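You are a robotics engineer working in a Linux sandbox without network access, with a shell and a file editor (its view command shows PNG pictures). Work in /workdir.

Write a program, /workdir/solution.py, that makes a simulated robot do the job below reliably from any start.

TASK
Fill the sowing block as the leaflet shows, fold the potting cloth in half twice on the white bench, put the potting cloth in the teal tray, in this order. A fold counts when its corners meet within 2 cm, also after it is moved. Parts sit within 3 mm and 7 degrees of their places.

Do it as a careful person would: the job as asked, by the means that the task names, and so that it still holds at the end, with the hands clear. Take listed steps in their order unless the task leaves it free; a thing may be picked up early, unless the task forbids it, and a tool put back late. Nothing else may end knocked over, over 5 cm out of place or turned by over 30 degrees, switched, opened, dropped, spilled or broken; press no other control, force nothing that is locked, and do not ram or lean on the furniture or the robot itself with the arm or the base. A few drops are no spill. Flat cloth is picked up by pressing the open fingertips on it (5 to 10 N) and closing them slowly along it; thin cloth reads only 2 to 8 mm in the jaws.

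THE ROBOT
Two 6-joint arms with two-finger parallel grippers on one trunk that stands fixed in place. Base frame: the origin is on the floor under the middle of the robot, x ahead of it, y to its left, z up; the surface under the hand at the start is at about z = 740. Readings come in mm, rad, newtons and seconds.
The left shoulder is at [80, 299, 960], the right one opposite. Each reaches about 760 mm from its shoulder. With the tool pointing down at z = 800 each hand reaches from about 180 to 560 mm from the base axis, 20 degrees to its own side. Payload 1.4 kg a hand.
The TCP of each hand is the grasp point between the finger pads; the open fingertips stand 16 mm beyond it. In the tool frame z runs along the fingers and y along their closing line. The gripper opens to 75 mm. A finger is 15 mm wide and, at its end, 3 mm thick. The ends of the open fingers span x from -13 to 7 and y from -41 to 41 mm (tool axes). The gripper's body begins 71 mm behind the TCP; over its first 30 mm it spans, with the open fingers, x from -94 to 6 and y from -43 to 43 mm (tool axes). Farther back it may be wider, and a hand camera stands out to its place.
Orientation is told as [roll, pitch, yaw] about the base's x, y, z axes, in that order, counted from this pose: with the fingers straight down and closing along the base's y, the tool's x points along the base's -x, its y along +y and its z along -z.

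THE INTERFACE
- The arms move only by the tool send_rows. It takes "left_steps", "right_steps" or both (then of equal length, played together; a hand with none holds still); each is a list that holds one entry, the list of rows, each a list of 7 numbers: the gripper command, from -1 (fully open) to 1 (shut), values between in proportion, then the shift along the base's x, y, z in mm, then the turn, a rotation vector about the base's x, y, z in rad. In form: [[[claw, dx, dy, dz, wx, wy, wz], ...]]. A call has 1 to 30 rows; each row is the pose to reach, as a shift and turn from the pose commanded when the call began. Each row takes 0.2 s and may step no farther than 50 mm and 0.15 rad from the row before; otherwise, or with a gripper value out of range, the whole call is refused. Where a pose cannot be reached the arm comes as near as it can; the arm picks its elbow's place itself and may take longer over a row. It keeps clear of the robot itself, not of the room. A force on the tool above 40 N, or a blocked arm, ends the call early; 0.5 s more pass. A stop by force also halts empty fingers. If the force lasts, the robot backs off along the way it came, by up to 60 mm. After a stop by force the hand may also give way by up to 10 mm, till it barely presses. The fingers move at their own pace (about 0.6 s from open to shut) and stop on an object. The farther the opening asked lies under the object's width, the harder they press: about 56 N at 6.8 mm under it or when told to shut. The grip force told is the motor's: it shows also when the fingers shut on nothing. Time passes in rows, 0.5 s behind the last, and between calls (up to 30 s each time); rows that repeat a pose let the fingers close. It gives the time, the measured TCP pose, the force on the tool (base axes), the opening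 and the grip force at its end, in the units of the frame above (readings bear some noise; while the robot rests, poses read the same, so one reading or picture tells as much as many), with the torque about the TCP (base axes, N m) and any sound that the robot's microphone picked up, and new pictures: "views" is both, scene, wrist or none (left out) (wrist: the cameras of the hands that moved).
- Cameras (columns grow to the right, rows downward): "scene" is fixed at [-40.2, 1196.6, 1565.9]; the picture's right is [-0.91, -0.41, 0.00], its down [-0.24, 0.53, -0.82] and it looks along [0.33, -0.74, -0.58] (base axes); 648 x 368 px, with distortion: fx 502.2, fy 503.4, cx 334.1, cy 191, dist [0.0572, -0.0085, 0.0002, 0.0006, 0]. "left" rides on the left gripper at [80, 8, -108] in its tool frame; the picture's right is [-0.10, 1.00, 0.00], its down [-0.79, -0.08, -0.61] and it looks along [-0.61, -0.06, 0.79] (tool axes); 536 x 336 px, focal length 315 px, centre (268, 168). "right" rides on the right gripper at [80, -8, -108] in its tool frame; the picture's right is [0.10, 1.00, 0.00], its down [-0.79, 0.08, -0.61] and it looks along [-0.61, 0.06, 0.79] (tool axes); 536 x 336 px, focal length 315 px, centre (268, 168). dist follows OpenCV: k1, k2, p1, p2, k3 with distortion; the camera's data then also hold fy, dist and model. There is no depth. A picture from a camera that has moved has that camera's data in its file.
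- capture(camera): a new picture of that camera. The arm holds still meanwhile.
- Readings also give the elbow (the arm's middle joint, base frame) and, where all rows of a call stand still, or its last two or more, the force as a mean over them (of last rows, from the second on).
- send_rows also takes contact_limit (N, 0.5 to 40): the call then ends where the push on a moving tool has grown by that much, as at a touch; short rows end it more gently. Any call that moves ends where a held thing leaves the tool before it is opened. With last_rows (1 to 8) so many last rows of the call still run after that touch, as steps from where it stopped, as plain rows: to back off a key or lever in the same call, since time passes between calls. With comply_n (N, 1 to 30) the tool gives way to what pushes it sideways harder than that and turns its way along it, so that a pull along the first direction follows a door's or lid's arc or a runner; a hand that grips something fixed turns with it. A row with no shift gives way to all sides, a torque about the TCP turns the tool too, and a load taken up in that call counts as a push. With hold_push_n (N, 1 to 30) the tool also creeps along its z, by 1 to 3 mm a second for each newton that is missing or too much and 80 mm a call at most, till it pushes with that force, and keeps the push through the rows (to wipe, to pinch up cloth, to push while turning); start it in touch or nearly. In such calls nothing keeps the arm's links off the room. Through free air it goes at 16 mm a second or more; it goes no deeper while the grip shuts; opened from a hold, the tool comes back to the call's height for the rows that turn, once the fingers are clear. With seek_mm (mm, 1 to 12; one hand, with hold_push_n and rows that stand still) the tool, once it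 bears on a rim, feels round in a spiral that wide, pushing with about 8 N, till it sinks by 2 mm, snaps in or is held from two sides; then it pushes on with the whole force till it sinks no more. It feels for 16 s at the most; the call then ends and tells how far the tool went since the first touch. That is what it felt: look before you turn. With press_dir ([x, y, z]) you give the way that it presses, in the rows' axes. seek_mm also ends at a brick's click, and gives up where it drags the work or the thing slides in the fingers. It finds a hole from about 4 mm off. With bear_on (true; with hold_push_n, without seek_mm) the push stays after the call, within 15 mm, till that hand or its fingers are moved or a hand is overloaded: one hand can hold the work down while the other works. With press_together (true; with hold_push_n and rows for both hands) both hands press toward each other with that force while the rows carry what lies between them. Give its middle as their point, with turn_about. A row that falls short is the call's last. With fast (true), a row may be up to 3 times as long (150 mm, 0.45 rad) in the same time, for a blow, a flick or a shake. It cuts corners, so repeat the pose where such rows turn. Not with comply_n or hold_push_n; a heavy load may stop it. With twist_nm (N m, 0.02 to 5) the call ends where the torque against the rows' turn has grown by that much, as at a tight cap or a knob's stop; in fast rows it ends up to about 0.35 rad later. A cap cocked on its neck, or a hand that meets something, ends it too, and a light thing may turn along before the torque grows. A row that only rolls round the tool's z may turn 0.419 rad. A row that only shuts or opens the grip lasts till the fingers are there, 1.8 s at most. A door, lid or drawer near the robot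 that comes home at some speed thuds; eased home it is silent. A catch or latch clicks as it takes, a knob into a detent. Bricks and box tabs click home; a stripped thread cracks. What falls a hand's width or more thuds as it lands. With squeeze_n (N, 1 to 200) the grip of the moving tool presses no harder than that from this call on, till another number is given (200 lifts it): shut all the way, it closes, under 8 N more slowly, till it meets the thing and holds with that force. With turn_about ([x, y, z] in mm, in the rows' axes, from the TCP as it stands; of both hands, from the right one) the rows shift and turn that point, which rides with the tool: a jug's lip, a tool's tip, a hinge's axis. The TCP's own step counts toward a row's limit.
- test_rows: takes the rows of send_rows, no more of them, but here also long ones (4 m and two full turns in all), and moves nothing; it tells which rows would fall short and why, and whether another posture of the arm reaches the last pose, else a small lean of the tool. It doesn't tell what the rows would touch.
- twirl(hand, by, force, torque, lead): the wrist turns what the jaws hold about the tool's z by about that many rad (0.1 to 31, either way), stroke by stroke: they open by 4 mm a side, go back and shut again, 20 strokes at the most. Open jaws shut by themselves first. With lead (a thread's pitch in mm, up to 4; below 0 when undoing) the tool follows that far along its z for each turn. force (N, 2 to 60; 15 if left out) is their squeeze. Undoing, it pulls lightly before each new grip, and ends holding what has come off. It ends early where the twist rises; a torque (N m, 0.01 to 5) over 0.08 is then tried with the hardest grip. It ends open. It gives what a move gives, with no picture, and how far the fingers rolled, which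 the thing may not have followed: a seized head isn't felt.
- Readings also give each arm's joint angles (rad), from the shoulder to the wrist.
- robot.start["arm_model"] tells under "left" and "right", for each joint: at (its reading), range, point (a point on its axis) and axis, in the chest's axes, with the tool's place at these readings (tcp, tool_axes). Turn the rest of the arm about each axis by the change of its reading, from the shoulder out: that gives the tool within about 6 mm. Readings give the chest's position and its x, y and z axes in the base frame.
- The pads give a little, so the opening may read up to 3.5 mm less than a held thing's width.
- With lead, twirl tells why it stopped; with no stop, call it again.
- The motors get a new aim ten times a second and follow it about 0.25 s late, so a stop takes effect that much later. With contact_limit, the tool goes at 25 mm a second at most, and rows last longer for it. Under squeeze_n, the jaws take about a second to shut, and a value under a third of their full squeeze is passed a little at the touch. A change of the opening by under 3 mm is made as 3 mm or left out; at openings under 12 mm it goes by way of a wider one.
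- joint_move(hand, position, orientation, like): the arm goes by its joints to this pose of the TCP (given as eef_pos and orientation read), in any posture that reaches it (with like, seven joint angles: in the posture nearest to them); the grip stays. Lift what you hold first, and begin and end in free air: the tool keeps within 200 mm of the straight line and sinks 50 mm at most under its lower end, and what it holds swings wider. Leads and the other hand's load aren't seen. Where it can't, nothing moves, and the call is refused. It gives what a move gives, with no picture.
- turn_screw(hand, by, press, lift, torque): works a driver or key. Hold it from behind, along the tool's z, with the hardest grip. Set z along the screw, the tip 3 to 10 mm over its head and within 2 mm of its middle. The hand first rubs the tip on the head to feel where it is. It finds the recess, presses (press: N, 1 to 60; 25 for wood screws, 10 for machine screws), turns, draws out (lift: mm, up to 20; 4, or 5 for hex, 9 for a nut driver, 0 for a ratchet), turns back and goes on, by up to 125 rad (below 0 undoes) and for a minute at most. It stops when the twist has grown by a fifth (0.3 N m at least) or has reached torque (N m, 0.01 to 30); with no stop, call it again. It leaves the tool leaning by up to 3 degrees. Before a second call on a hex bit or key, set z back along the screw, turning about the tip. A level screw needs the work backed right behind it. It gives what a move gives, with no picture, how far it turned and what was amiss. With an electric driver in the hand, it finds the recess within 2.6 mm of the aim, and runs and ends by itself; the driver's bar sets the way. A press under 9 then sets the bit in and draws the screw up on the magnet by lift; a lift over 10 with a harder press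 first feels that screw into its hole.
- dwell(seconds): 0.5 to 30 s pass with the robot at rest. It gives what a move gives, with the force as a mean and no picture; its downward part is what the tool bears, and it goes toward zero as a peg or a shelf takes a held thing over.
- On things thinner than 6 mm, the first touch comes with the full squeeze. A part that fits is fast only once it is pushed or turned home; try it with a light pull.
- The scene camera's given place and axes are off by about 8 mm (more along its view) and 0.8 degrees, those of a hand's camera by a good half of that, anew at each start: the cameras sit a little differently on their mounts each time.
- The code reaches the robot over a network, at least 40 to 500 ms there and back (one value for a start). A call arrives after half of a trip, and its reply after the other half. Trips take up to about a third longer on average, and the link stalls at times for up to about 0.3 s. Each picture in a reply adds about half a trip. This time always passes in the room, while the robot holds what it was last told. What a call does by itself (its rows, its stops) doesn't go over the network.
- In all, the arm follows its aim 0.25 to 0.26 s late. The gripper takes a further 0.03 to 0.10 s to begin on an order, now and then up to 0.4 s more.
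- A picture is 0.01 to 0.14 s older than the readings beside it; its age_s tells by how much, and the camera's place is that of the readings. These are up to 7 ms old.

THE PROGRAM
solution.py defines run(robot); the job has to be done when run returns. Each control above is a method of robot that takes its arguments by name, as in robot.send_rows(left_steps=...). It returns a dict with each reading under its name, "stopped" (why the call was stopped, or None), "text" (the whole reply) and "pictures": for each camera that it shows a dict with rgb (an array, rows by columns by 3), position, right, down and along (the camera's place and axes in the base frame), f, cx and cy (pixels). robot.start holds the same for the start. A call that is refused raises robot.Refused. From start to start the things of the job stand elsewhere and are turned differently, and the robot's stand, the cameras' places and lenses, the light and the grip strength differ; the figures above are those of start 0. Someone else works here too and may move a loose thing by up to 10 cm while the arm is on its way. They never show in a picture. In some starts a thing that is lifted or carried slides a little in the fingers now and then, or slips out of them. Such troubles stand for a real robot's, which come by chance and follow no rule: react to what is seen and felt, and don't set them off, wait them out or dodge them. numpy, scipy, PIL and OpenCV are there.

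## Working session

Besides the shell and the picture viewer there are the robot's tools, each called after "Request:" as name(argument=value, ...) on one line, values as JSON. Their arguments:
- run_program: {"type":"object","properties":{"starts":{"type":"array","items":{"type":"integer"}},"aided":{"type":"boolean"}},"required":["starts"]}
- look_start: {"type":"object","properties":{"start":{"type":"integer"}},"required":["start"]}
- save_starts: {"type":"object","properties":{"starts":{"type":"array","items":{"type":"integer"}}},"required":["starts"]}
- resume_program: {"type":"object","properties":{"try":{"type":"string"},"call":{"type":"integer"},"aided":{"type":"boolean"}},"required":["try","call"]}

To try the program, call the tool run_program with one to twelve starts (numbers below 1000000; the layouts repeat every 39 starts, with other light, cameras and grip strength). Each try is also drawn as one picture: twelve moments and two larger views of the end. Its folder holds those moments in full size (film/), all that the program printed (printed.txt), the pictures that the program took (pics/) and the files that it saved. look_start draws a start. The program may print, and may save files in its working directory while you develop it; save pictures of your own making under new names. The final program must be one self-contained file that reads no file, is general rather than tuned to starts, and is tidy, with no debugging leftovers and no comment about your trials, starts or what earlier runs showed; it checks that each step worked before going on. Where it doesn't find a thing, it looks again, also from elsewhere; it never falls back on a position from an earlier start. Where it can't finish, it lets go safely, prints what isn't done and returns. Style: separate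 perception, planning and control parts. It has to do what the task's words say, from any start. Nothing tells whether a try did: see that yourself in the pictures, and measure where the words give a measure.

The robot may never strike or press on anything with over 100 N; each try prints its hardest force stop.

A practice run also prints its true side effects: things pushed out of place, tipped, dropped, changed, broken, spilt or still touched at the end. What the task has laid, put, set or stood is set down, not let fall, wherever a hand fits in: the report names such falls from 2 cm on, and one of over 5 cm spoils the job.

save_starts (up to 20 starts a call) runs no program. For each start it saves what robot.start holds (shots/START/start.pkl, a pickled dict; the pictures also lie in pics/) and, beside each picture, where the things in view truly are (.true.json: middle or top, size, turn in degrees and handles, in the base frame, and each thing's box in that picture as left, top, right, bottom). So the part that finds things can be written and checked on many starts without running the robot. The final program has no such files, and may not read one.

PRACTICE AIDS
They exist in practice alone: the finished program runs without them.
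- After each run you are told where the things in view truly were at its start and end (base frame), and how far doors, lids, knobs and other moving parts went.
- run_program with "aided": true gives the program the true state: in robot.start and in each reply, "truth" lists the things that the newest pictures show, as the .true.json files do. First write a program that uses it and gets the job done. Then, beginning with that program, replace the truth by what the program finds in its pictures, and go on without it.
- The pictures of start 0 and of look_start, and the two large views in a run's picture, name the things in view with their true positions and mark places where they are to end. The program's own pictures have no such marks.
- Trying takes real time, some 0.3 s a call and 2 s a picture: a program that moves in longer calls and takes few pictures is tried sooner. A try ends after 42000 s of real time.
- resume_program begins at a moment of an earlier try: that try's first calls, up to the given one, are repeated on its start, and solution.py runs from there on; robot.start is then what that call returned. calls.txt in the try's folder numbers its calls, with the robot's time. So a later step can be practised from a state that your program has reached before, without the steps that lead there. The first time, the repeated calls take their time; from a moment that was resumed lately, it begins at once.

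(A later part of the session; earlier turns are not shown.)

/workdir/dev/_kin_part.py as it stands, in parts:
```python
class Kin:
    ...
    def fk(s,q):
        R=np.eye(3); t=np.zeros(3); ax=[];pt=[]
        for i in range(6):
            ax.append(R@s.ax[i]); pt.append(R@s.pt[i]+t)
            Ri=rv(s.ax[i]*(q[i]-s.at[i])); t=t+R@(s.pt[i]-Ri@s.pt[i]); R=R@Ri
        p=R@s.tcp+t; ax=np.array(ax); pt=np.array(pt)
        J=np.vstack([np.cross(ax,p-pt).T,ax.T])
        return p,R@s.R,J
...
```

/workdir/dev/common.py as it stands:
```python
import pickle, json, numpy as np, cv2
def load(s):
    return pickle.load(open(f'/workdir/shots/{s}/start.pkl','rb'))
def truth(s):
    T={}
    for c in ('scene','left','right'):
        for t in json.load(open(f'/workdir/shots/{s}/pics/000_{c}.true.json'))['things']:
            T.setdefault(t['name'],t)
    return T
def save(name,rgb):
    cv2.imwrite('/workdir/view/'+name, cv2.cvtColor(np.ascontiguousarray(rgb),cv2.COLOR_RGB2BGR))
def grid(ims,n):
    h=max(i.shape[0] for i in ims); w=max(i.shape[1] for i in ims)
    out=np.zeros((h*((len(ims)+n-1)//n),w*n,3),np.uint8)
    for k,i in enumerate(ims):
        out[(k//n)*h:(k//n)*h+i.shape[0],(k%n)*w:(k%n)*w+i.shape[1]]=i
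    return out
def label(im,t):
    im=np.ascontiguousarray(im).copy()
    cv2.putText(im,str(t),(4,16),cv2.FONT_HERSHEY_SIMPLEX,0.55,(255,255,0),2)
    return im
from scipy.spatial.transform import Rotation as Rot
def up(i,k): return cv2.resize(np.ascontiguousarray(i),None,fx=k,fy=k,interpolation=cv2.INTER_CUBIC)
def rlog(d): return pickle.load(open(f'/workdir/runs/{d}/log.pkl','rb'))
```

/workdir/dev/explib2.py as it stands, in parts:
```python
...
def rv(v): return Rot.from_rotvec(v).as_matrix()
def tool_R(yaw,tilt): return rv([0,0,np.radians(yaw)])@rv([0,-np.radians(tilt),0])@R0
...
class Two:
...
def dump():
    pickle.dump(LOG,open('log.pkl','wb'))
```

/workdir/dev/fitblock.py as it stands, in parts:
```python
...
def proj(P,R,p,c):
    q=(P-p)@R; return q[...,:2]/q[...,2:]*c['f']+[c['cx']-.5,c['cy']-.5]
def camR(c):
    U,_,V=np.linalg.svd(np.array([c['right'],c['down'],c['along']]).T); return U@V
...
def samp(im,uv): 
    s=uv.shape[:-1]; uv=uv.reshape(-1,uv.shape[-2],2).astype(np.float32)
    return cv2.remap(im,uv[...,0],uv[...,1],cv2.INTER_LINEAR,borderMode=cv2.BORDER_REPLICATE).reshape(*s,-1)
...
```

View /workdir/view/a.png

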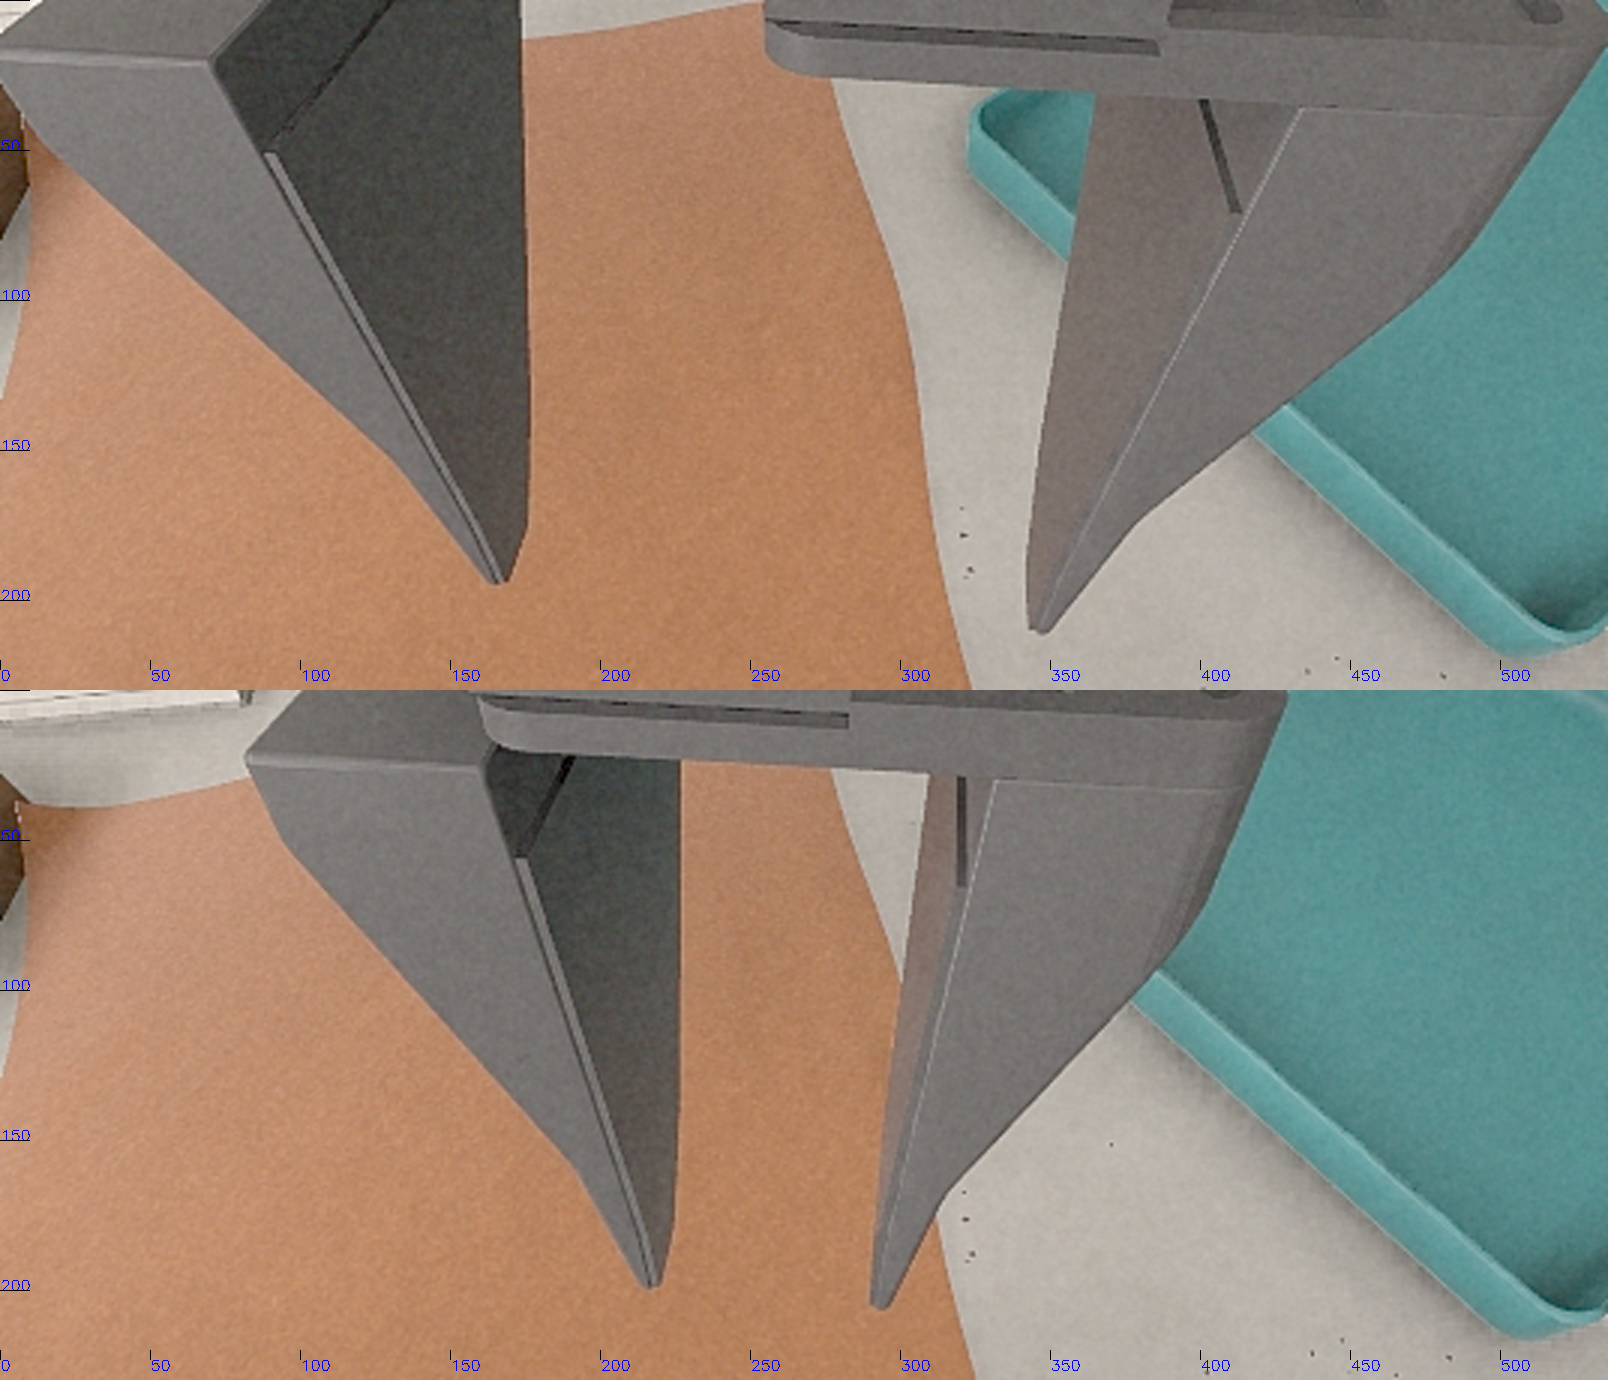

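```bash
cd /workdir/dev; cat > fitfinger.py <<'EOF'
from common import *; from fitblock import proj,camR,samp,rv
from scipy.optimize import least_squares
np.set_printoptions(precision=2,suppress=True,linewidth=170)
R0=np.diag([-1.,1,-1])
data=[]
def mount(r,h):
    c=r['pictures'][h]; R=Rot.from_euler('xyz',r[h+'_orientation']).as_matrix()@R0
    return R.T@camR(c),R.T@(np.array(c['position'])-r[h+'_eef_pos'])
M={h:mount(load(0),h) for h in('left','right')}
for h in M: print(h,np.mean([mount(load(s),h)[1] for s in range(10)],0).round(2),np.mean([Rot.from_matrix(mount(load(s),h)[0]).as_rotvec() for s in range(10)],0).round(4).tolist())
prep=lambda c:cv2.GaussianBlur(np.sqrt(c['rgb'].astype(np.float32)+8),(0,0),0.7)
for s in range(39):
    r=load(s)
    for h in M: data.append(dict(h=h,ims=[(prep(r['pictures'][h]),r[h+'_finger_gap'])],c=r['pictures'][h],x=np.zeros(6)))
L=rlog('011_start0')
for k,h in enumerate(M): data[k]['ims']+=[(prep(l[1]['pictures'][h]),l[1][h+'_finger_gap']) for l in L if l[0] in('gap75','gap60','gap45','gap30','gap15')]
# outline: outer top ... tip ... inner
V0=np.array([[6,19,-50],[6,5,-4],[6,2.3,16],[6,0,16],[-6,0,16],[-19,0,4],[-58,0,-33.]])
def outline(V,gap):
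    P=[];T=[]
    for sg in(1,-1):
        W=(V+[0,gap/2,0])*[1,sg,1]
        for a,b,n in zip(W[:-1],W[1:],(14,10,4,5,6,12)):
            u=(np.arange(n)+1)/(n+1); P.append(a+(b-a)*u[:,None]); T.append(np.tile((b-a)/np.linalg.norm(b-a)*sg,(n,1)))
    return np.vstack(P),np.vstack(T)
def pose(d,x): R,p=M[d['h']]; return R@rv(x[3:]*np.pi/180),p+x[:3]
def search(d,V,rng):
    out=[]
    for im,g in d['ims']:
        P,T=outline(V,g); R,p=pose(d,d['x']); uv=proj(P,R,p,d['c']); t=proj(P+T*.5,R,p,d['c'])-uv; t/=np.linalg.norm(t,axis=1)[:,None]; n=np.c_[t[:,1],-t[:,0]]
        s=np.arange(-rng-.5,rng+.51,.25); pr=samp(im,uv[:,None]+s[None,:,None]*n[:,None]); G=np.linalg.norm(pr[:,4:]-pr[:,:-4],axis=2); s=s[2:-2]
        k=G.argmax(1); w=np.clip(G.max(1),0,1.2)*(k>0)*(k<len(s)-1)*(uv[:,1]<333)*(uv[:,0]>2)*(uv[:,0]<533)
        wk=np.clip(G-0.8*G.max(1)[:,None],0,None)*(abs(s-s[k][:,None])<1.1); dd=(wk*s).sum(1)/(wk.sum(1)+1e-9)
        out.append((g,uv+n*dd[:,None],n,w))
    d['obs']=out
def res(d,V,x):
    R,p=pose(d,x); return np.concatenate([((proj(outline(V,g)[0],R,p,d['c'])-uv)*n).sum(1)*w for g,uv,n,w in d['obs']])
PR=np.array([4,4,4,.4,.4,.4])*3
def fitx(d,V,rng):
    search(d,V,rng); d['x']=least_squares(lambda x:np.r_[res(d,V,x),x/PR],d['x'],loss='cauchy',f_scale=max(rng/4,.4)).x
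for d in data:
    im,g=d['ims'][0]; gx=cv2.Sobel(im.mean(2),-1,1,0); gy=cv2.Sobel(im.mean(2),-1,0,1); Gr=cv2.GaussianBlur(np.dstack([gx,gy]),(0,0),2)
    P,T=outline(V0,g); R,p=pose(d,d['x']); X=np.stack(np.meshgrid(*[np.arange(-10,11,1.5)]*3),-1).reshape(-1,3)
    uv=proj(P,R,p,d['c']); t=proj(P+T*.5,R,p,d['c'])-uv; t/=np.linalg.norm(t,axis=1)[:,None]; n=np.c_[t[:,1],-t[:,0]]
    sc=np.clip((samp(Gr,proj(P[None]-X[:,None],R,p,d['c']))*n).sum(2),-3,3).sum(1); d['sc']=(sc.min(),sc.max()); d['x'][:3]=X[np.abs(sc).argmax()]
print([np.round(d['sc']) for d in data[:6]])
V=V0.copy(); free=np.array([[1,1,0],[1,1,1],[1,1,0],[1,1,0],[1,0,0],[1,0,1],[1,0,0]],bool)
for rng in (6,4,3,2,1.5,1.5):
    for d in data: fitx(d,V,rng)
    for it in range(3):
        H=0;b=0;rows=[]
        for d in data:
            r=res(d,V,d['x']); w=1/np.sqrt(1+(r/max(rng/4,.4))**2)
            Jx=np.array([(res(d,V,d['x']+e*.01)-r)/.01 for e in np.eye(6)]).T*w[:,None]
            def dv(e): W=V.copy(); W[free]+=e*.01; return W
            Jv=np.array([(res(d,dv(e),d['x'])-r)/.01 for e in np.eye(free.sum())]).T*w[:,None]; r=r*w
            A=np.linalg.inv(Jx.T@Jx+np.diag(1/PR**2)); gx=Jx.T@r+d['x']/PR**2; Bm=Jv.T@Jx
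            H=H+Jv.T@Jv-Bm@A@Bm.T; b=b+Jv.T@r-Bm@A@gx; rows.append((A,gx,Bm))
        dV=-np.linalg.solve(H+np.eye(len(b))*.02,b+(V-V0)[free]*.02); V[free]+=dV
        for d,(A,gx,Bm) in zip(data,rows): d['x']=d['x']-A@(gx+Bm.T@dV)
    print(rng,np.median([np.median(abs(res(d,V,d['x']))) for d in data]))
print(V); X=np.array([d['x'] for d in data]); print(X[::2].mean(0),X[::2].std(0),X[1::2].mean(0),X[1::2].std(0),abs(X).max(0))
print(np.sort([np.median(abs(res(d,V,d['x']))) for d in data])[-8:])
pickle.dump((V,X),open('finger.pkl','wb'))
EOF
time python3 fitfinger.py
```

```text
left [  80.14    7.72 -108.54] [-0.497, -0.5473, 1.602]
right [  79.67   -7.9  -107.23] [-0.5341, -0.4841, 1.4154]
[array([-219.,   36.]), array([-182.,   35.]), array([-218.,   46.]), array([-217.,   23.]), array([-247.,   66.]), array([-235.,   20.])]
6 0.2051344415667959
4 0.1531062153910817
3 0.1449804522253627
2 0.1341757882363377
1.5 0.12833303439104524
1.5 0.12606915863666035
[[  6.42  22.98 -50.  ]
 [  6.     7.24 -11.33]
 [  5.92   2.42  16.  ]
 [  5.01  -0.02  16.  ]
 [ -5.24   0.    16.  ]
 [-17.24   0.     2.85]
 [-40.74   0.   -33.  ]]
[-1.19  0.3   0.8  -0.    0.01  0.06] [2.94 2.51 4.11 0.28 0.25 0.3 ] [-0.23 -0.06  1.17  0.01  0.2  -0.06] [3.53 2.55 3.98 0.24 0.27 0.29] [ 8.19  5.56 10.24  0.64  0.86  0.66]
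[0.15 0.15 0.16 0.16 0.16 0.17 0.18 0.18]
real	0m17.211s
user	0m16.245s
sys	0m0.978s
```

```bash
cd /workdir/dev
python3 -c "
from common import *; from fitblock import camR
R0=np.diag([-1.,1,-1])
for s in range(5):
    r=load(s); h='left'; c=r['pictures'][h]; R=Rot.from_euler('xyz',r[h+'_orientation']).as_matrix()@R0
    print(R.T@(np.array(c['position'])-r[h+'_eef_pos']),Rot.from_matrix(R.T@camR(c)).as_rotvec(),c['f'],c['cx'],c['cy'],c['position'],c['right'])
print(r['arm_model']['left'])
print({(load(s)['left_finger_gap'],load(s)['right_finger_gap']) for s in range(39)})
print(np.array([np.r_[load(s)['left_eef_pos'],load(s)['right_eef_pos']] for s in range(39)]).round()[[0,1,2,3,4,5,6,7]])
A=np.array([np.r_[load(s)['left_eef_pos'],load(s)['right_eef_pos']] for s in range(39)]); print(A.min(0),A.max(0))
"
cat > e7.py <<'EOF'
N=None
def run(robot):
    B=Two(robot); CM=[]
    B.go('up',left=([330,330,1000],tool_R(0,0),30),right=([300,-250,980],tool_R(0,0),75))
    def go(tag,p,R=None,**k):
        B.go(tag,left=(p,R,N),**k); CM.append((tag,B.cp['left'],B.cR['left'],{k:v for k,v in B.r.items() if k!='truth'}))
    for P,R in (([580,280,880],tool_R(0,30)),([330,420,880],tool_R(40,0))):
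        go('to',P,R); go('hold',N); go('hold',N)
        for ax in range(3):
            for d in [1.5]*5+[-1.5]*10+[1.5]*5:
                go(f'ax{ax}',B.cp['left']+np.eye(3)[ax]*d)
    pickle.dump((robot.start,CM),open('log.pkl','wb'))
EOF
cat explib2.py _kin_part.py e7.py > ../solution.py
```

```text
[  80.61699699    7.9188878  -108.31934736] [-0.49555507 -0.54908967  1.60271722] 315.3 268.0 168.0 [ 185.5  299.  1132.7] [ 0.0971  0.9952 -0.0064]
[  81.02079296    7.48688354 -108.55481418] [-0.50018394 -0.54619765  1.60193284] 315.3 268.0 168.0 [ 196.1  289.3 1118.6] [0.0951 0.9954 0.0058]
[  79.2           7.63517075 -108.39171632] [-0.49542579 -0.5484026   1.60141541] 315.3 268.0 168.0 [ 110.3  534.  1120.8] [0.0977 0.9951 0.0147]
[  80.86507579    7.96857023 -108.55616705] [-0.49680029 -0.54696584  1.60309878] 315.3 268.0 168.0 [ 282.1  250.3 1070.2] [ 0.0967  0.9953 -0.0098]
[  80.54099674    6.76584215 -108.6769121 ] [-0.49746006 -0.54638672  1.60208566] 315.3 268.0 168.0 [ 121.9  525.7 1073. ] [0.1015 0.9948 0.0111]
{'at': [-0.86272, 0.05498, 0.0, 1.83277, 1.24704, 1.57987, -0.86638], 'range': [[-2.58309, 3.01942], [-1.53589, 2.05949], [0.0, 0.0], [0.03491, 3.05433], [-1.53589, 1.53589], [0.03491, 3.10669], [-2.05949, 2.05949]], 'point': [[60.0, 300.0, -40.9], [73.0, 315.2, 0.0], [73.0, 315.2, 0.0], [82.5, 326.2, 263.6], [246.0, 517.3, 244.2], [272.0, 547.7, 170.5], [246.2, 518.0, 134.9]], 'axis': [[0.0, 0.0, -1.0], [-0.7596, 0.6503, 0.0], [0.0, 0.0, 0.0], [-0.7596, 0.6503, 0.0], [-0.7596, 0.6503, 0.0], [0.6503, 0.7596, 0.0067], [0.0025, -0.011, 0.9999]], 'slides': [False, False, False, False, False, False, False], 'tcp': [201.9, 519.6, 4.1], 'tool_axes': [[-1.0, 0.0036, 0.0025], [0.0037, 0.9999, 0.011], [-0.0025, 0.011, -0.9999]]}
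{(75.1, 75.1), (74.9, 74.9), (75.0, 75.0)}
[[ 266.  291. 1024.  272.   24.  965.]
 [ 277.  282. 1010.  270.  -15.  962.]
 [ 190.  528. 1012.  271.  -23.  963.]
 [ 363.  241.  962.  268.  -44.  963.]
 [ 202.  520.  964.  272.  -22.  963.]
 [ 221.  500.  987.  272.  -30.  963.]
 [ 260.  298. 1030.  273.    6.  963.]
 [ 238.  493. 1000.  322.  -86.  964.]]
[160.8 221.2 961.9 266.  -85.7 962.1] [ 363.2  577.7 1033.2  322.4   38.9 1003.9]
```

Request:
run_program(starts=[0,1], aided=true)

```text
start 0: the program ran to its end; ended at 106 s after 127 calls; force stops 0; side effects: none; picture: runs/012_start0/film.png
truly, at the start (base frame, mm): sowing block middle [530.0, 283.0, 754.0], turned -99.0 degrees; red seed tube middle [191.0, 462.0, 769.0], turned -167.0 degrees; yellow seed tube middle [397.0, 317.0, 769.0], turned -154.0 degrees; blue seed tube middle [355.0, 449.0, 769.0], turned -170.0 degrees; green seed tube middle [283.0, 448.0, 769.0], turned 57.0 degrees; purple seed tube middle [215.0, 168.0, 769.0], turned -139.0 degrees; soil tamper middle [362.0, 390.0, 775.0], turned -76.0 degrees; dust blower middle [307.0, 318.0, 782.0], turned -17.0 degrees; leaf brush middle [243.0, 263.0, 781.0], turned 118.0 degrees; dropper bottle middle [183.0, 348.0, 780.0], turned -24.0 degrees; seedling dibber middle [330.0, 560.0, 784.0], turned -169.0 degrees; potting cloth middle [420.0, -24.0, 741.0], its own corners [[226.0, 123.0, 742.0], [262.0, -198.0, 741.0], [603.0, -166.0, 741.0], [563.0, 148.0, 756.0]], 100% lying open; white bench top [498.0, 0.0, 740.0], turned -90.0 degrees
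truly, at the end (base frame, mm): sowing block middle [530.0, 283.0, 754.0], turned -99.0 degrees; red seed tube middle [191.0, 462.0, 769.0], turned -167.0 degrees; yellow seed tube middle [397.0, 317.0, 769.0], turned -154.0 degrees; blue seed tube middle [355.0, 449.0, 769.0], turned -170.0 degrees; green seed tube middle [283.0, 448.0, 769.0], turned 57.0 degrees; purple seed tube middle [215.0, 168.0, 769.0], turned -139.0 degrees; soil tamper middle [362.0, 390.0, 775.0], turned -76.0 degrees; dust blower middle [307.0, 318.0, 782.0], turned -17.0 degrees; leaf brush middle [243.0, 263.0, 781.0], turned 118.0 degrees; dropper bottle middle [183.0, 348.0, 780.0], turned -24.0 degrees; seedling dibber middle [330.0, 560.0, 784.0], turned -169.0 degrees; potting cloth middle [420.0, -24.0, 741.0], its own corners [[226.0, 123.0, 742.0], [262.0, -198.0, 741.0], [603.0, -166.0, 741.0], [563.0, 148.0, 756.0]], 100% lying open; white bench top [498.0, 0.0, 740.0], turned -90.0 degrees; teal tray top [461.0, -373.0, 744.0], turned -58.0 degrees; teal tray middle [461.0, -373.0, 752.0], turned -58.0 degrees; sowing leaflet middle [726.0, 281.0, 873.0], turned -92.0 degrees

start 1: the program ran to its end; ended at 107 s after 127 calls; force stops 0; side effects: none; picture: runs/012_start1/film.png
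truly, at the start (base frame, mm): sowing block middle [525.0, 223.0, 754.0], turned -90.0 degrees; red seed tube middle [415.0, 220.0, 769.0], turned -65.0 degrees; yellow seed tube middle [254.0, 227.0, 769.0], turned -5.0 degrees; blue seed tube middle [231.0, 294.0, 769.0], turned 167.0 degrees; green seed tube middle [429.0, 382.0, 769.0], turned -169.0 degrees; purple seed tube middle [333.0, 245.0, 769.0], turned -13.0 degrees; soil tamper middle [321.0, 419.0, 775.0], turned 12.0 degrees; dust blower middle [385.0, 315.0, 782.0], turned -13.0 degrees; leaf brush middle [545.0, 436.0, 781.0], turned 126.0 degrees; dropper bottle middle [351.0, 147.0, 780.0], turned 141.0 degrees; seedling dibber middle [301.0, 297.0, 784.0], turned -159.0 degrees; potting cloth middle [402.0, -83.0, 741.0], its own corners [[241.0, 99.0, 742.0], [214.0, -223.0, 741.0], [556.0, -257.0, 741.0], [582.0, 65.0, 741.0]], 100% lying open; white bench top [548.0, -50.0, 740.0], turned -90.0 degrees; teal tray top [492.0, -460.0, 744.0], turned -71.0 degrees
truly, at the end (base frame, mm): sowing block middle [525.0, 223.0, 754.0], turned -90.0 degrees; red seed tube middle [415.0, 220.0, 769.0], turned -65.0 degrees; yellow seed tube middle [254.0, 227.0, 769.0], turned -5.0 degrees; blue seed tube middle [231.0, 294.0, 769.0], turned 167.0 degrees; green seed tube middle [429.0, 382.0, 769.0], turned -169.0 degrees; purple seed tube middle [333.0, 245.0, 769.0], turned -13.0 degrees; soil tamper middle [321.0, 419.0, 775.0], turned 12.0 degrees; dust blower middle [385.0, 315.0, 782.0], turned -13.0 degrees; leaf brush middle [545.0, 436.0, 781.0], turned 126.0 degrees; dropper bottle middle [351.0, 147.0, 780.0], turned 141.0 degrees; seedling dibber middle [301.0, 297.0, 784.0],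 turned -159.0 degrees; potting cloth middle [402.0, -83.0, 741.0], its own corners [[241.0, 99.0, 742.0], [214.0, -223.0, 741.0], [556.0, -257.0, 741.0], [582.0, 65.0, 741.0]], 100% lying open; white bench top [548.0, -50.0, 740.0], turned -90.0 degrees; teal tray top [492.0, -460.0, 744.0], turned -71.0 degrees; teal tray middle [492.0, -460.0, 752.0], turned -71.0 degrees
```

```bash
cd /workdir/dev; cat > t2.py <<'EOF'
from common import *; from kin import *
import matplotlib; matplotlib.use('Agg'); import matplotlib.pyplot as plt
EOF
python3 t2.py 2>&1 | tail -1; cat > t2.py <<'EOF'
from common import *; from kin import *
np.set_printoptions(precision=1,suppress=True,linewidth=170)
for run in ('012_start0','012_start1'):
    st,CM=rlog(run); K=Kin(st,'left'); print(run)
    prev=None
    for i,(tag,cp,cR,r) in enumerate(CM):
        p=np.array(r['left_eef_pos']); R=Rot.from_euler('xyz',r['left_orientation']).as_matrix()@R0; q=np.array(r['left_joint angles'])[[0,1,3,4,5,6]]
        pf,Rf,J=K.fk(q); e=np.r_[p-cp,Rot.from_matrix(R@cR.T).as_rotvec()]; dq=np.linalg.solve(J,e)
        if (run[-1]=='0' and i<63 and (i<3 or i%2==0)) or i in (0,63): print(tag,cp,'err',e[:3],'dq mrad',dq*1e3,'fk',pf-p,'F',r['left_contact_force'])
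    for sl in (slice(3,63),slice(66,126)):
        D=[]
        for tag,cp,cR,r in CM[sl]:
            p=np.array(r['left_eef_pos']); R=Rot.from_euler('xyz',r['left_orientation']).as_matrix()@R0; q=np.array(r['left_joint angles'])[[0,1,3,4,5,6]]
            pf,Rf,J=K.fk(q); D.append(np.linalg.solve(J,np.r_[p-cp,Rot.from_matrix(R@cR.T).as_rotvec()])*1e3)
        print('  range',np.min(D,0),np.max(D,0))
EOF
python3 t2.py
```

```text
ModuleNotFoundError: No module named 'matplotlib'
012_start0
to [580. 280. 880.] err [-0.8 -0.1  1.3] dq mrad [ 0.3 -1.2 -4.4  9.1 -1.5 -5.8] fk [ 0.5 -0.2  0.2] F [-7.1, 1.0, -1.8]
hold [580. 280. 880.] err [0.8 1.  3.1] dq mrad [-2.6 -2.5 -7.1  6.2 -2.2 -0.6] fk [ 0.  -0.6 -0.6] F [5.4, -0.2, 0.1]
hold [580. 280. 880.] err [1.  0.4 2.3] dq mrad [-1.  -0.9 -6.7  4.1 -0.9 -1.8] fk [-0.  -0.9  0.1] F [0.5, 0.0, 0.0]
ax0 [583. 280. 880.] err [-0.1  0.2  1.6] dq mrad [-0.5 -4.9  3.1 -1.5 -0.6 -1.3] fk [ 0.1 -0.8 -0.5] F [-1.1, -0.4, 0.4]
ax0 [586. 280. 880.] err [-0.1  0.4  2.1] dq mrad [-0.7 -7.2  5.7 -3.9 -0.2 -0.8] fk [ 0.6 -0.1  0.4] F [-2.9, -0.6, -1.0]
ax0 [586. 280. 880.] err [ 1.1 -0.4  1.7] dq mrad [ 0.6 -1.6 -2.4 -1.5 -0.5 -1.3] fk [ 0.6 -0.1 -0.1] F [-1.0, -0.3, -0.4]
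ax0 [583. 280. 880.] err [ 0.1  1.  -2.4] dq mrad [-2.2  7.5 -4.9  3.  -1.3 -1.8] fk [-0.2 -0.5 -0.6] F [5.3, -0.3, -0.6]
ax0 [580. 280. 880.] err [-0.6  0.5 -3.1] dq mrad [-1.3  6.1  0.1  0.4 -1.9 -2.7] fk [ 0.2 -1.   0.1] F [1.8, 0.0, 0.2]
ax0 [577. 280. 880.] err [-1.   0.4 -2.7] dq mrad [-1.   4.1  1.9  0.5 -1.7 -2.5] fk [ 0.3 -0.7 -0.2] F [2.0, -0.2, 0.0]
ax0 [574. 280. 880.] err [-1.   0.4 -2.6] dq mrad [-1.   4.   1.7  0.9 -1.7 -2.5] fk [ 0.3 -0.6 -0.5] F [2.2, -0.1, 0.0]
ax0 [574. 280. 880.] err [-1.6 -0.1 -2. ] dq mrad [-0.   0.2  6.  -0.6 -1.7 -2.5] fk [ 0.  -0.8 -0.6] F [-5.7, 0.8, -0.8]
ax0 [577. 280. 880.] err [-0.7  0.4  1.6] dq mrad [-0.9 -9.2 10.7 -7.  -1.3 -2.6] fk [ 0.2 -0.7  0.1] F [-1.5, 0.1, -0.2]
ax0 [580. 280. 880.] err [0.  0.3 1.6] dq mrad [-0.7 -6.3  6.  -5.1 -1.2 -2.5] fk [ 0.5 -0.8  0.2] F [-1.6, -0.2, -0.1]
ax1 [580. 283. 880.] err [ 0.6 -0.6  1.3] dq mrad [ 1.8 -3.3  2.1 -4.2  2.1 -0.3] fk [ 0.6 -0.2  0. ] F [-3.3, 0.2, -0.8]
ax1 [580. 286. 880.] err [ 0.5 -0.2  1.1] dq mrad [ 0.9 -1.8 -0.2 -1.3  1.5 -1. ] fk [0.4 0.1 0. ] F [0.8, -0.1, 1.6]
ax1 [580. 286. 880.] err [ 0.2 -0.2  0.8] dq mrad [ 1.7 -2.8  2.6 -3.1  3.9 -0.4] fk [ 0.1  0.1 -0.3] F [-5.5, 0.2, -0.9]
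ax1 [580. 283. 880.] err [0.3 1.4 1.2] dq mrad [-2.5 -3.   1.4 -1.8 -0.7 -4.8] fk [-0.  -0.1 -0.7] F [-0.7, 0.4, 1.0]
ax1 [580. 280. 880.] err [0.4 1.1 1.5] dq mrad [-2.7 -4.7  3.7 -4.5 -3.2 -5.9] fk [-0.2 -0.7 -0.5] F [5.3, -0.4, 0.5]
ax1 [580. 277. 880.] err [-0.1  0.4  1. ] dq mrad [-1.9 -4.6  4.8 -3.8 -4.8 -5.1] fk [ 0.1 -0.6 -0.5] F [-0.3, 0.2, 0.1]
ax1 [580. 274. 880.] err [-0.2  0.6  1.1] dq mrad [-2.3 -5.1  5.4 -3.9 -5.  -5.5] fk [ 0.7 -0.1  0. ] F [-1.3, 0.0, -0.6]
ax1 [580. 274. 880.] err [-0.2  1.3  0.7] dq mrad [-3.5 -4.9  6.7 -5.3 -4.6 -4.9] fk [ 0.1 -0.3 -0.2] F [1.1, -0.2, 0.8]
ax1 [580. 277. 880.] err [-0.1 -1.4  1.7] dq mrad [ 1.9 -4.8  2.3 -1.1 -2.9 -1.9] fk [ 0.7 -0.5 -0.1] F [5.4, 0.7, 0.1]
ax1 [580. 280. 880.] err [ 0.  -1.1  1.2] dq mrad [ 2.2 -3.9  2.9 -2.4  0.2  0.1] fk [ 0.2 -0.5 -0.2] F [-1.3, -0.3, -0.1]
ax2 [580. 280. 883.] err [-1.3 -1.1 -2. ] dq mrad [ 2.9 -2.1 11.  -7.3  2.4  0.8] fk [ 0.4 -0.5  0.1] F [-1.0, -0.7, -0.5]
ax2 [580. 280. 886.] err [-0.5 -0.5 -2.5] dq mrad [ 1.4  1.5  7.  -6.9  0.6 -2.2] fk [-0.2 -0.5 -0.5] F [-0.8, -0.3, -0.7]
ax2 [580. 280. 886.] err [-0.4  0.2 -1.7] dq mrad [ 0.1  3.   0.6  0.   0.9 -1.6] fk [ 0.2 -0.3  0.2] F [-2.6, -0.6, 1.1]
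ax2 [580. 280. 883.] err [-0.6 -0.3  0. ] dq mrad [ 1.  -2.8  4.9 -2.5  0.5 -2.6] fk [ 0.5 -0.7 -0. ] F [1.8, -0.6, 0.3]
ax2 [580. 280. 880.] err [-0.5 -0.3  0.8] dq mrad [ 1.1 -2.2  0.2  2.6  1.  -1.6] fk [ 0.2 -0.7  0. ] F [-3.1, -0.4, -0.2]
ax2 [580. 280. 877.] err [ 0.1 -0.3  3.2] dq mrad [ 1.  -7.2  0.9  0.8  0.7 -2.7] fk [ 0.3 -0.7 -0.3] F [1.0, -0.2, 0.7]
ax2 [580. 280. 874.] err [ 0.3 -0.2  3.3] dq mrad [ 0.8 -6.5 -0.6  1.7  0.6 -2.9] fk [ 0.  -0.8  0. ] F [-1.9, -1.1, 1.2]
ax2 [580. 280. 874.] err [1.  0.2 3.5] dq mrad [ 0.1 -6.4 -0.4 -1.5  1.3 -1.8] fk [ 0.4 -0.4 -0.2] F [2.1, -0.2, -0.3]
ax2 [580. 280. 877.] err [ 0.2 -0.4  0.6] dq mrad [ 1.3 -2.6  3.1 -3.9  1.3 -1.6] fk [-0.2 -0.6  0.1] F [-1.7, 0.4, -0.5]
ax2 [580. 280. 880.] err [ 0.1 -0.3 -0.8] dq mrad [ 0.7 -0.1  3.8 -5.2 -0.1 -2. ] fk [ 0.3 -0.7  0.4] F [-0.2, -0.8, -1.3]
to [330. 420. 880.] err [ 2.7  1.  -0.9] dq mrad [ 0.1  9.2 -9.  -2.6 -1.5  0. ] fk [ 0.1 -0.4 -0.1] F [-0.1, -0.4, 0.0]
  range [-3.5 -9.2 -7.5 -7.6 -5.9 -7. ] [ 2.9  7.5 11.   3.   3.9  0.8]
  range [-5.3 -9.5 -3.5 -8.3 -2.4 -7.5] [ 1.9  3.9 13.1  2.1  0.   0.9]
012_start1
to [580. 280. 880.] err [-3.7  2.3  0.1] dq mrad [ -5.5 -16.3  27.1 -11.4  -5.7  -6.5] fk [-0.2 -0.  -0.2] F [-6.0, -0.4, -1.6]
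to [330. 420. 880.] err [-0.7  0.8 -0.1] dq mrad [-0.2  0.4 -0.1  1.1  5.8 -0.3] fk [-0.2 -0.1 -0.1] F [2.8, -0.1, -0.2]
  range [ -5.3 -13.6   2.2 -15.8  -5.   -5.6] [ 3.7  3.8 21.9 -1.2  4.4  4.8]
  range [ -3.9 -10.3  -8.1  -5.7   2.9  -6. ] [ 5.7  6.8 10.4  5.8  5.3  5.1]
```

```bash
cd /workdir/dev; cat > e7.py <<'EOF'
N=None
def run(robot):
    B=Two(robot); CM=[]
    B.go('up',left=([330,330,1000],tool_R(0,0),30),right=([300,-250,980],tool_R(0,0),75))
    def go(tag,p,R=None,**k):
        B.go(tag,left=(p,R,N),**k); CM.append((tag,B.cp['left'],B.cR['left'],{k:v for k,v in B.r.items() if k!='truth'}))
    def dw(n):
        for _ in range(n):
            r=robot.dwell(seconds=0.5); r.pop('truth',0); CM.append(('dw',B.cp['left'],B.cR['left'],r))
    go('to',[580,280,880],tool_R(0,30)); dw(6); go('hold',N); dw(3); go('hold',N); dw(2)
    for d in ([2,0,0],[2,0,0],[0,0,-5],[0,0,-5],[0,2,0],[-2,0,0]):
        go(str(d),B.cp['left']+d); dw(3)
    go('slow',B.cp['left']+[0,0,30],n=10); dw(3)
    go('slow',B.cp['left']+[0,0,-30],n=10); dw(3)
    pickle.dump((robot.start,CM),open('log.pkl','wb'))
EOF
cat explib2.py _kin_part.py e7.py > ../solution.py; cat > t2.py <<'EOF'
from common import *; from kin import *; import sys
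np.set_printoptions(precision=1,suppress=True,linewidth=170)
st,CM=rlog(sys.argv[1]); K=Kin(st,'left')
for i,(tag,cp,cR,r) in enumerate(CM):
    p=np.array(r['left_eef_pos']); R=Rot.from_euler('xyz',r['left_orientation']).as_matrix()@R0; q=np.array(r['left_joint angles'])[[0,1,3,4,5,6]]
    pf,Rf,J=K.fk(q); e=np.r_[p-cp,Rot.from_matrix(R@cR.T).as_rotvec()]; dq=np.linalg.solve(J,e)
    print(r['time_s'],tag,'err',e[:3],'dq',dq*1e3,'F',r['left_contact_force'])
EOF
```

```text
(no output)
```

Request:
run_program(starts=[1])

```text
start 1: the program ran to its end; ended at 54 s after 47 calls; force stops 0; side effects: none; picture: runs/013_start1/film.png
truly, at the start (base frame, mm): sowing block middle [525.0, 223.0, 754.0], turned -90.0 degrees; red seed tube middle [415.0, 220.0, 769.0], turned -65.0 degrees; yellow seed tube middle [254.0, 227.0, 769.0], turned -5.0 degrees; blue seed tube middle [231.0, 294.0, 769.0], turned 167.0 degrees; green seed tube middle [429.0, 382.0, 769.0], turned -169.0 degrees; purple seed tube middle [333.0, 245.0, 769.0], turned -13.0 degrees; soil tamper middle [321.0, 419.0, 775.0], turned 12.0 degrees; dust blower middle [385.0, 315.0, 782.0], turned -13.0 degrees; leaf brush middle [545.0, 436.0, 781.0], turned 126.0 degrees; dropper bottle middle [351.0, 147.0, 780.0], turned 141.0 degrees; seedling dibber middle [301.0, 297.0, 784.0], turned -159.0 degrees; potting cloth middle [402.0, -83.0, 741.0], its own corners [[241.0, 99.0, 742.0], [214.0, -223.0, 741.0], [556.0, -257.0, 741.0], [582.0, 65.0, 741.0]], 100% lying open; white bench top [548.0, -50.0, 740.0], turned -90.0 degrees; teal tray top [492.0, -460.0, 744.0], turned -71.0 degrees
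truly, at the end (base frame, mm): sowing block middle [525.0, 223.0, 754.0], turned -90.0 degrees; red seed tube middle [415.0, 220.0, 769.0], turned -65.0 degrees; yellow seed tube middle [254.0, 227.0, 769.0], turned -5.0 degrees; blue seed tube middle [231.0, 294.0, 769.0], turned 167.0 degrees; green seed tube middle [429.0, 382.0, 769.0], turned -169.0 degrees; purple seed tube middle [333.0, 245.0, 769.0], turned -13.0 degrees; soil tamper middle [321.0, 419.0, 775.0], turned 12.0 degrees; dust blower middle [385.0, 315.0, 782.0], turned -13.0 degrees; leaf brush middle [545.0, 436.0, 781.0], turned 126.0 degrees; dropper bottle middle [351.0, 147.0, 780.0], turned 141.0 degrees; seedling dibber middle [301.0, 297.0, 784.0], turned -159.0 degrees; potting cloth middle [402.0, -83.0, 741.0], its own corners [[241.0, 99.0, 742.0], [214.0, -223.0, 741.0], [556.0, -257.0, 741.0], [582.0, 65.0, 741.0]], 100% lying open; white bench top [548.0, -50.0, 740.0], turned -90.0 degrees; teal tray top [492.0, -460.0, 744.0], turned -71.0 degrees; sowing leaflet middle [742.0, 192.0, 873.0], turned -95.0 degrees; teal tray middle [492.0, -460.0, 752.0], turned -71.0 degrees
```

```bash
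cd /workdir/dev; python3 t2.py 013_start1
```

```text
4.0 to err [-2.6  1.6  0.4] dq [ -3.2 -10.1  14.9  -3.3  -3.1  -8.8] F [1.3, 0.3, 1.6]
5.1 dw err [-2.5  1.8  0.6] dq [ -3.6 -11.7  17.4  -6.2  -3.3  -9.2] F [-0.5, 0.4, 0.2]
6.2 dw err [-2.5  1.7  0.6] dq [ -3.3 -11.7  17.4  -6.2  -3.2  -9. ] F [-1.3, 0.0, 0.1]
7.3 dw err [-2.5  1.7  0.6] dq [ -3.3 -11.7  17.4  -6.2  -3.2  -9. ] F [0.2, 0.9, 0.1]
8.4 dw err [-2.5  1.7  0.6] dq [ -3.3 -11.7  17.4  -6.2  -3.2  -9. ] F [-0.8, -0.6, 0.4]
9.5 dw err [-2.5  1.7  0.5] dq [ -3.3 -11.6  17.6  -6.6  -3.2  -9. ] F [-0.8, 0.6, -0.5]
10.6 dw err [-2.5  1.6  0.5] dq [ -3.1 -11.6  17.6  -6.5  -3.1  -8.8] F [0.0, -0.1, 1.2]
11.5 hold err [-2.5  1.6  0.5] dq [ -3.1 -11.6  17.6  -6.5  -3.1  -8.8] F [-0.6, 0.7, 0.3]
12.6 dw err [-2.5  1.6  0.5] dq [ -3.1 -11.6  17.6  -6.5  -3.1  -8.8] F [-0.9, -0.1, -0.9]
13.7 dw err [-2.5  1.6  0.5] dq [ -3.1 -11.6  17.6  -6.5  -3.1  -8.8] F [-1.2, 0.4, -0.6]
14.8 dw err [-2.5  1.6  0.5] dq [ -3.1 -11.6  17.6  -6.5  -3.1  -8.8] F [0.5, -0.4, 1.0]
15.7 hold err [-2.5  1.6  0.5] dq [ -3.1 -11.6  17.6  -6.5  -3.1  -8.8] F [-1.0, 0.8, -0.3]
16.8 dw err [-2.5  1.5  0.5] dq [ -2.9 -11.5  17.6  -6.5  -3.   -8.6] F [-0.6, 0.6, 0.2]
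17.9 dw err [-2.5  1.5  0.5] dq [ -2.9 -11.5  17.6  -6.5  -3.   -8.6] F [0.4, 0.8, 0.3]
18.7 [2, 0, 0] err [-2.2  1.   1.3] dq [ -1.9 -11.9  15.3  -4.9  -2.4  -7.7] F [-1.5, -0.4, 0.1]
19.8 dw err [-2.2  1.   1.4] dq [ -1.9 -12.   15.   -4.5  -2.4  -7.7] F [-1.8, 0.4, -0.2]
20.9 dw err [-2.2  1.   1.4] dq [ -1.9 -12.   15.   -4.5  -2.4  -7.7] F [-1.8, 0.5, -0.3]
21.9 dw err [-2.1  1.   1.4] dq [ -1.9 -11.5  14.3  -4.2  -2.4  -7.7] F [-1.8, 0.1, 0.2]
22.8 [2, 0, 0] err [-0.4  1.   2. ] dq [-2.  -6.7  4.4 -1.2 -2.4 -7.8] F [-1.9, -0.4, -0.2]
23.9 dw err [-0.4  1.   2.1] dq [-2.  -6.8  4.2 -0.9 -2.4 -7.8] F [-2.0, -0.3, 1.2]
25.0 dw err [-0.4  1.   2.1] dq [-2.  -6.8  4.2 -0.9 -2.4 -7.8] F [-1.2, -0.8, -0.4]
26.1 dw err [-0.4  1.   2.1] dq [-2.  -6.8  4.2 -0.9 -2.4 -7.8] F [-0.7, 0.0, 0.1]
26.9 [0, 0, -5] err [0.1 0.9 2.3] dq [-1.8 -3.  -3.7  5.2 -2.4 -7.7] F [0.5, -1.1, -0.1]
28.0 dw err [0.1 0.9 2.4] dq [-1.8 -3.1 -3.9  5.6 -2.4 -7.7] F [0.5, -0.4, -0.3]
29.1 dw err [0.  0.9 2.4] dq [-1.8 -3.5 -3.2  5.3 -2.4 -7.7] F [0.3, 0.3, 0.7]
30.2 dw err [0.  0.9 2.3] dq [-1.8 -3.5 -2.9  4.9 -2.4 -7.7] F [0.1, 0.4, -0.5]
31.0 [0, 0, -5] err [0.  0.1 2.3] dq [ 0.2 -5.2  0.7  1.1  0.2 -3.4] F [0.0, 0.5, 1.7]
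32.1 dw err [0.4 0.4 3. ] dq [-0.8 -7.8  3.7 -3.3 -0.1 -0.8] F [0.5, 0.9, 0.5]
33.2 dw err [0.3 0.4 2.9] dq [-0.8 -6.3  0.9  0.  -0.2 -0.8] F [0.4, -0.2, 0.6]
34.3 dw err [0.3 0.4 2.9] dq [-0.8 -6.4  0.9  0.  -0.2 -0.8] F [0.4, 0.3, 0.7]
35.1 [0, 2, 0] err [0.  0.  2.3] dq [ 0.2 -7.   4.4 -2.8  0.8  0.9] F [0.4, -0.1, 1.3]
36.2 dw err [0.  0.  2.2] dq [ 0.2 -5.1  0.9  0.8  1.2  1.9] F [0.2, 0.5, 1.1]
37.3 dw err [-0.1  0.   2.1] dq [ 0.2 -5.4  1.9  0.2  1.2  1.9] F [-0.1, 0.4, 0.9]
38.4 dw err [-0.1  0.   2.1] dq [ 0.2 -5.4  1.9  0.2  1.2  1.9] F [-0.3, -0.1, -0.1]
39.2 [-2, 0, 0] err [-0.4 -0.6 -1.2] dq [ 1.4  1.   2.6 -2.   1.1  2.1] F [5.3, 0.3, 0.3]
40.3 dw err [-0.5 -0.2 -1.7] dq [ 0.5  2.8  0.9 -0.1  0.6  1.4] F [0.6, -0.2, 0.1]
41.4 dw err [-0.5 -0.2 -1.7] dq [ 0.5  2.8  0.9 -0.1  0.6  1.4] F [1.0, 0.4, 0.0]
42.5 dw err [-0.6 -0.2 -1.7] dq [ 0.5  2.4  1.6 -0.4  0.6  1.4] F [1.1, -0.5, 0.1]
45.2 slow err [-1.   0.  -4.9] dq [ 0.2  5.1  8.9 -7.4  0.8  2. ] F [-0.3, -0.2, -1.6]
46.3 dw err [-1.   0.  -4.9] dq [ 0.2  5.1  8.9 -7.4  0.8  2. ] F [0.0, -0.7, -0.1]
47.4 dw err [-1.   0.  -4.8] dq [ 0.2  5.   8.6 -7.   0.8  2. ] F [0.1, 0.5, -0.2]
48.5 dw err [-1.   0.  -4.8] dq [ 0.2  5.   8.6 -7.   0.8  2. ] F [-0.5, -0.1, -1.2]
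51.1 slow err [-0.7 -1.2  3.7] dq [  2.7 -11.    5.5   0.2   1.5   2.2] F [0.8, 0.0, 2.4]
52.3 dw err [-0.9 -0.2  3.5] dq [  0.8 -11.8   7.7  -1.2   1.6   2.3] F [-0.3, -0.6, 0.3]
53.4 dw err [-0.9 -0.2  3.5] dq [  0.8 -11.8   7.7  -1.2   1.6   2.3] F [0.6, 0.0, 1.1]
54.5 dw err [-1.  -0.2  3.4] dq [  0.8 -12.1   8.6  -1.8   1.6   2.3] F [-0.1, 0.5, -0.3]
```

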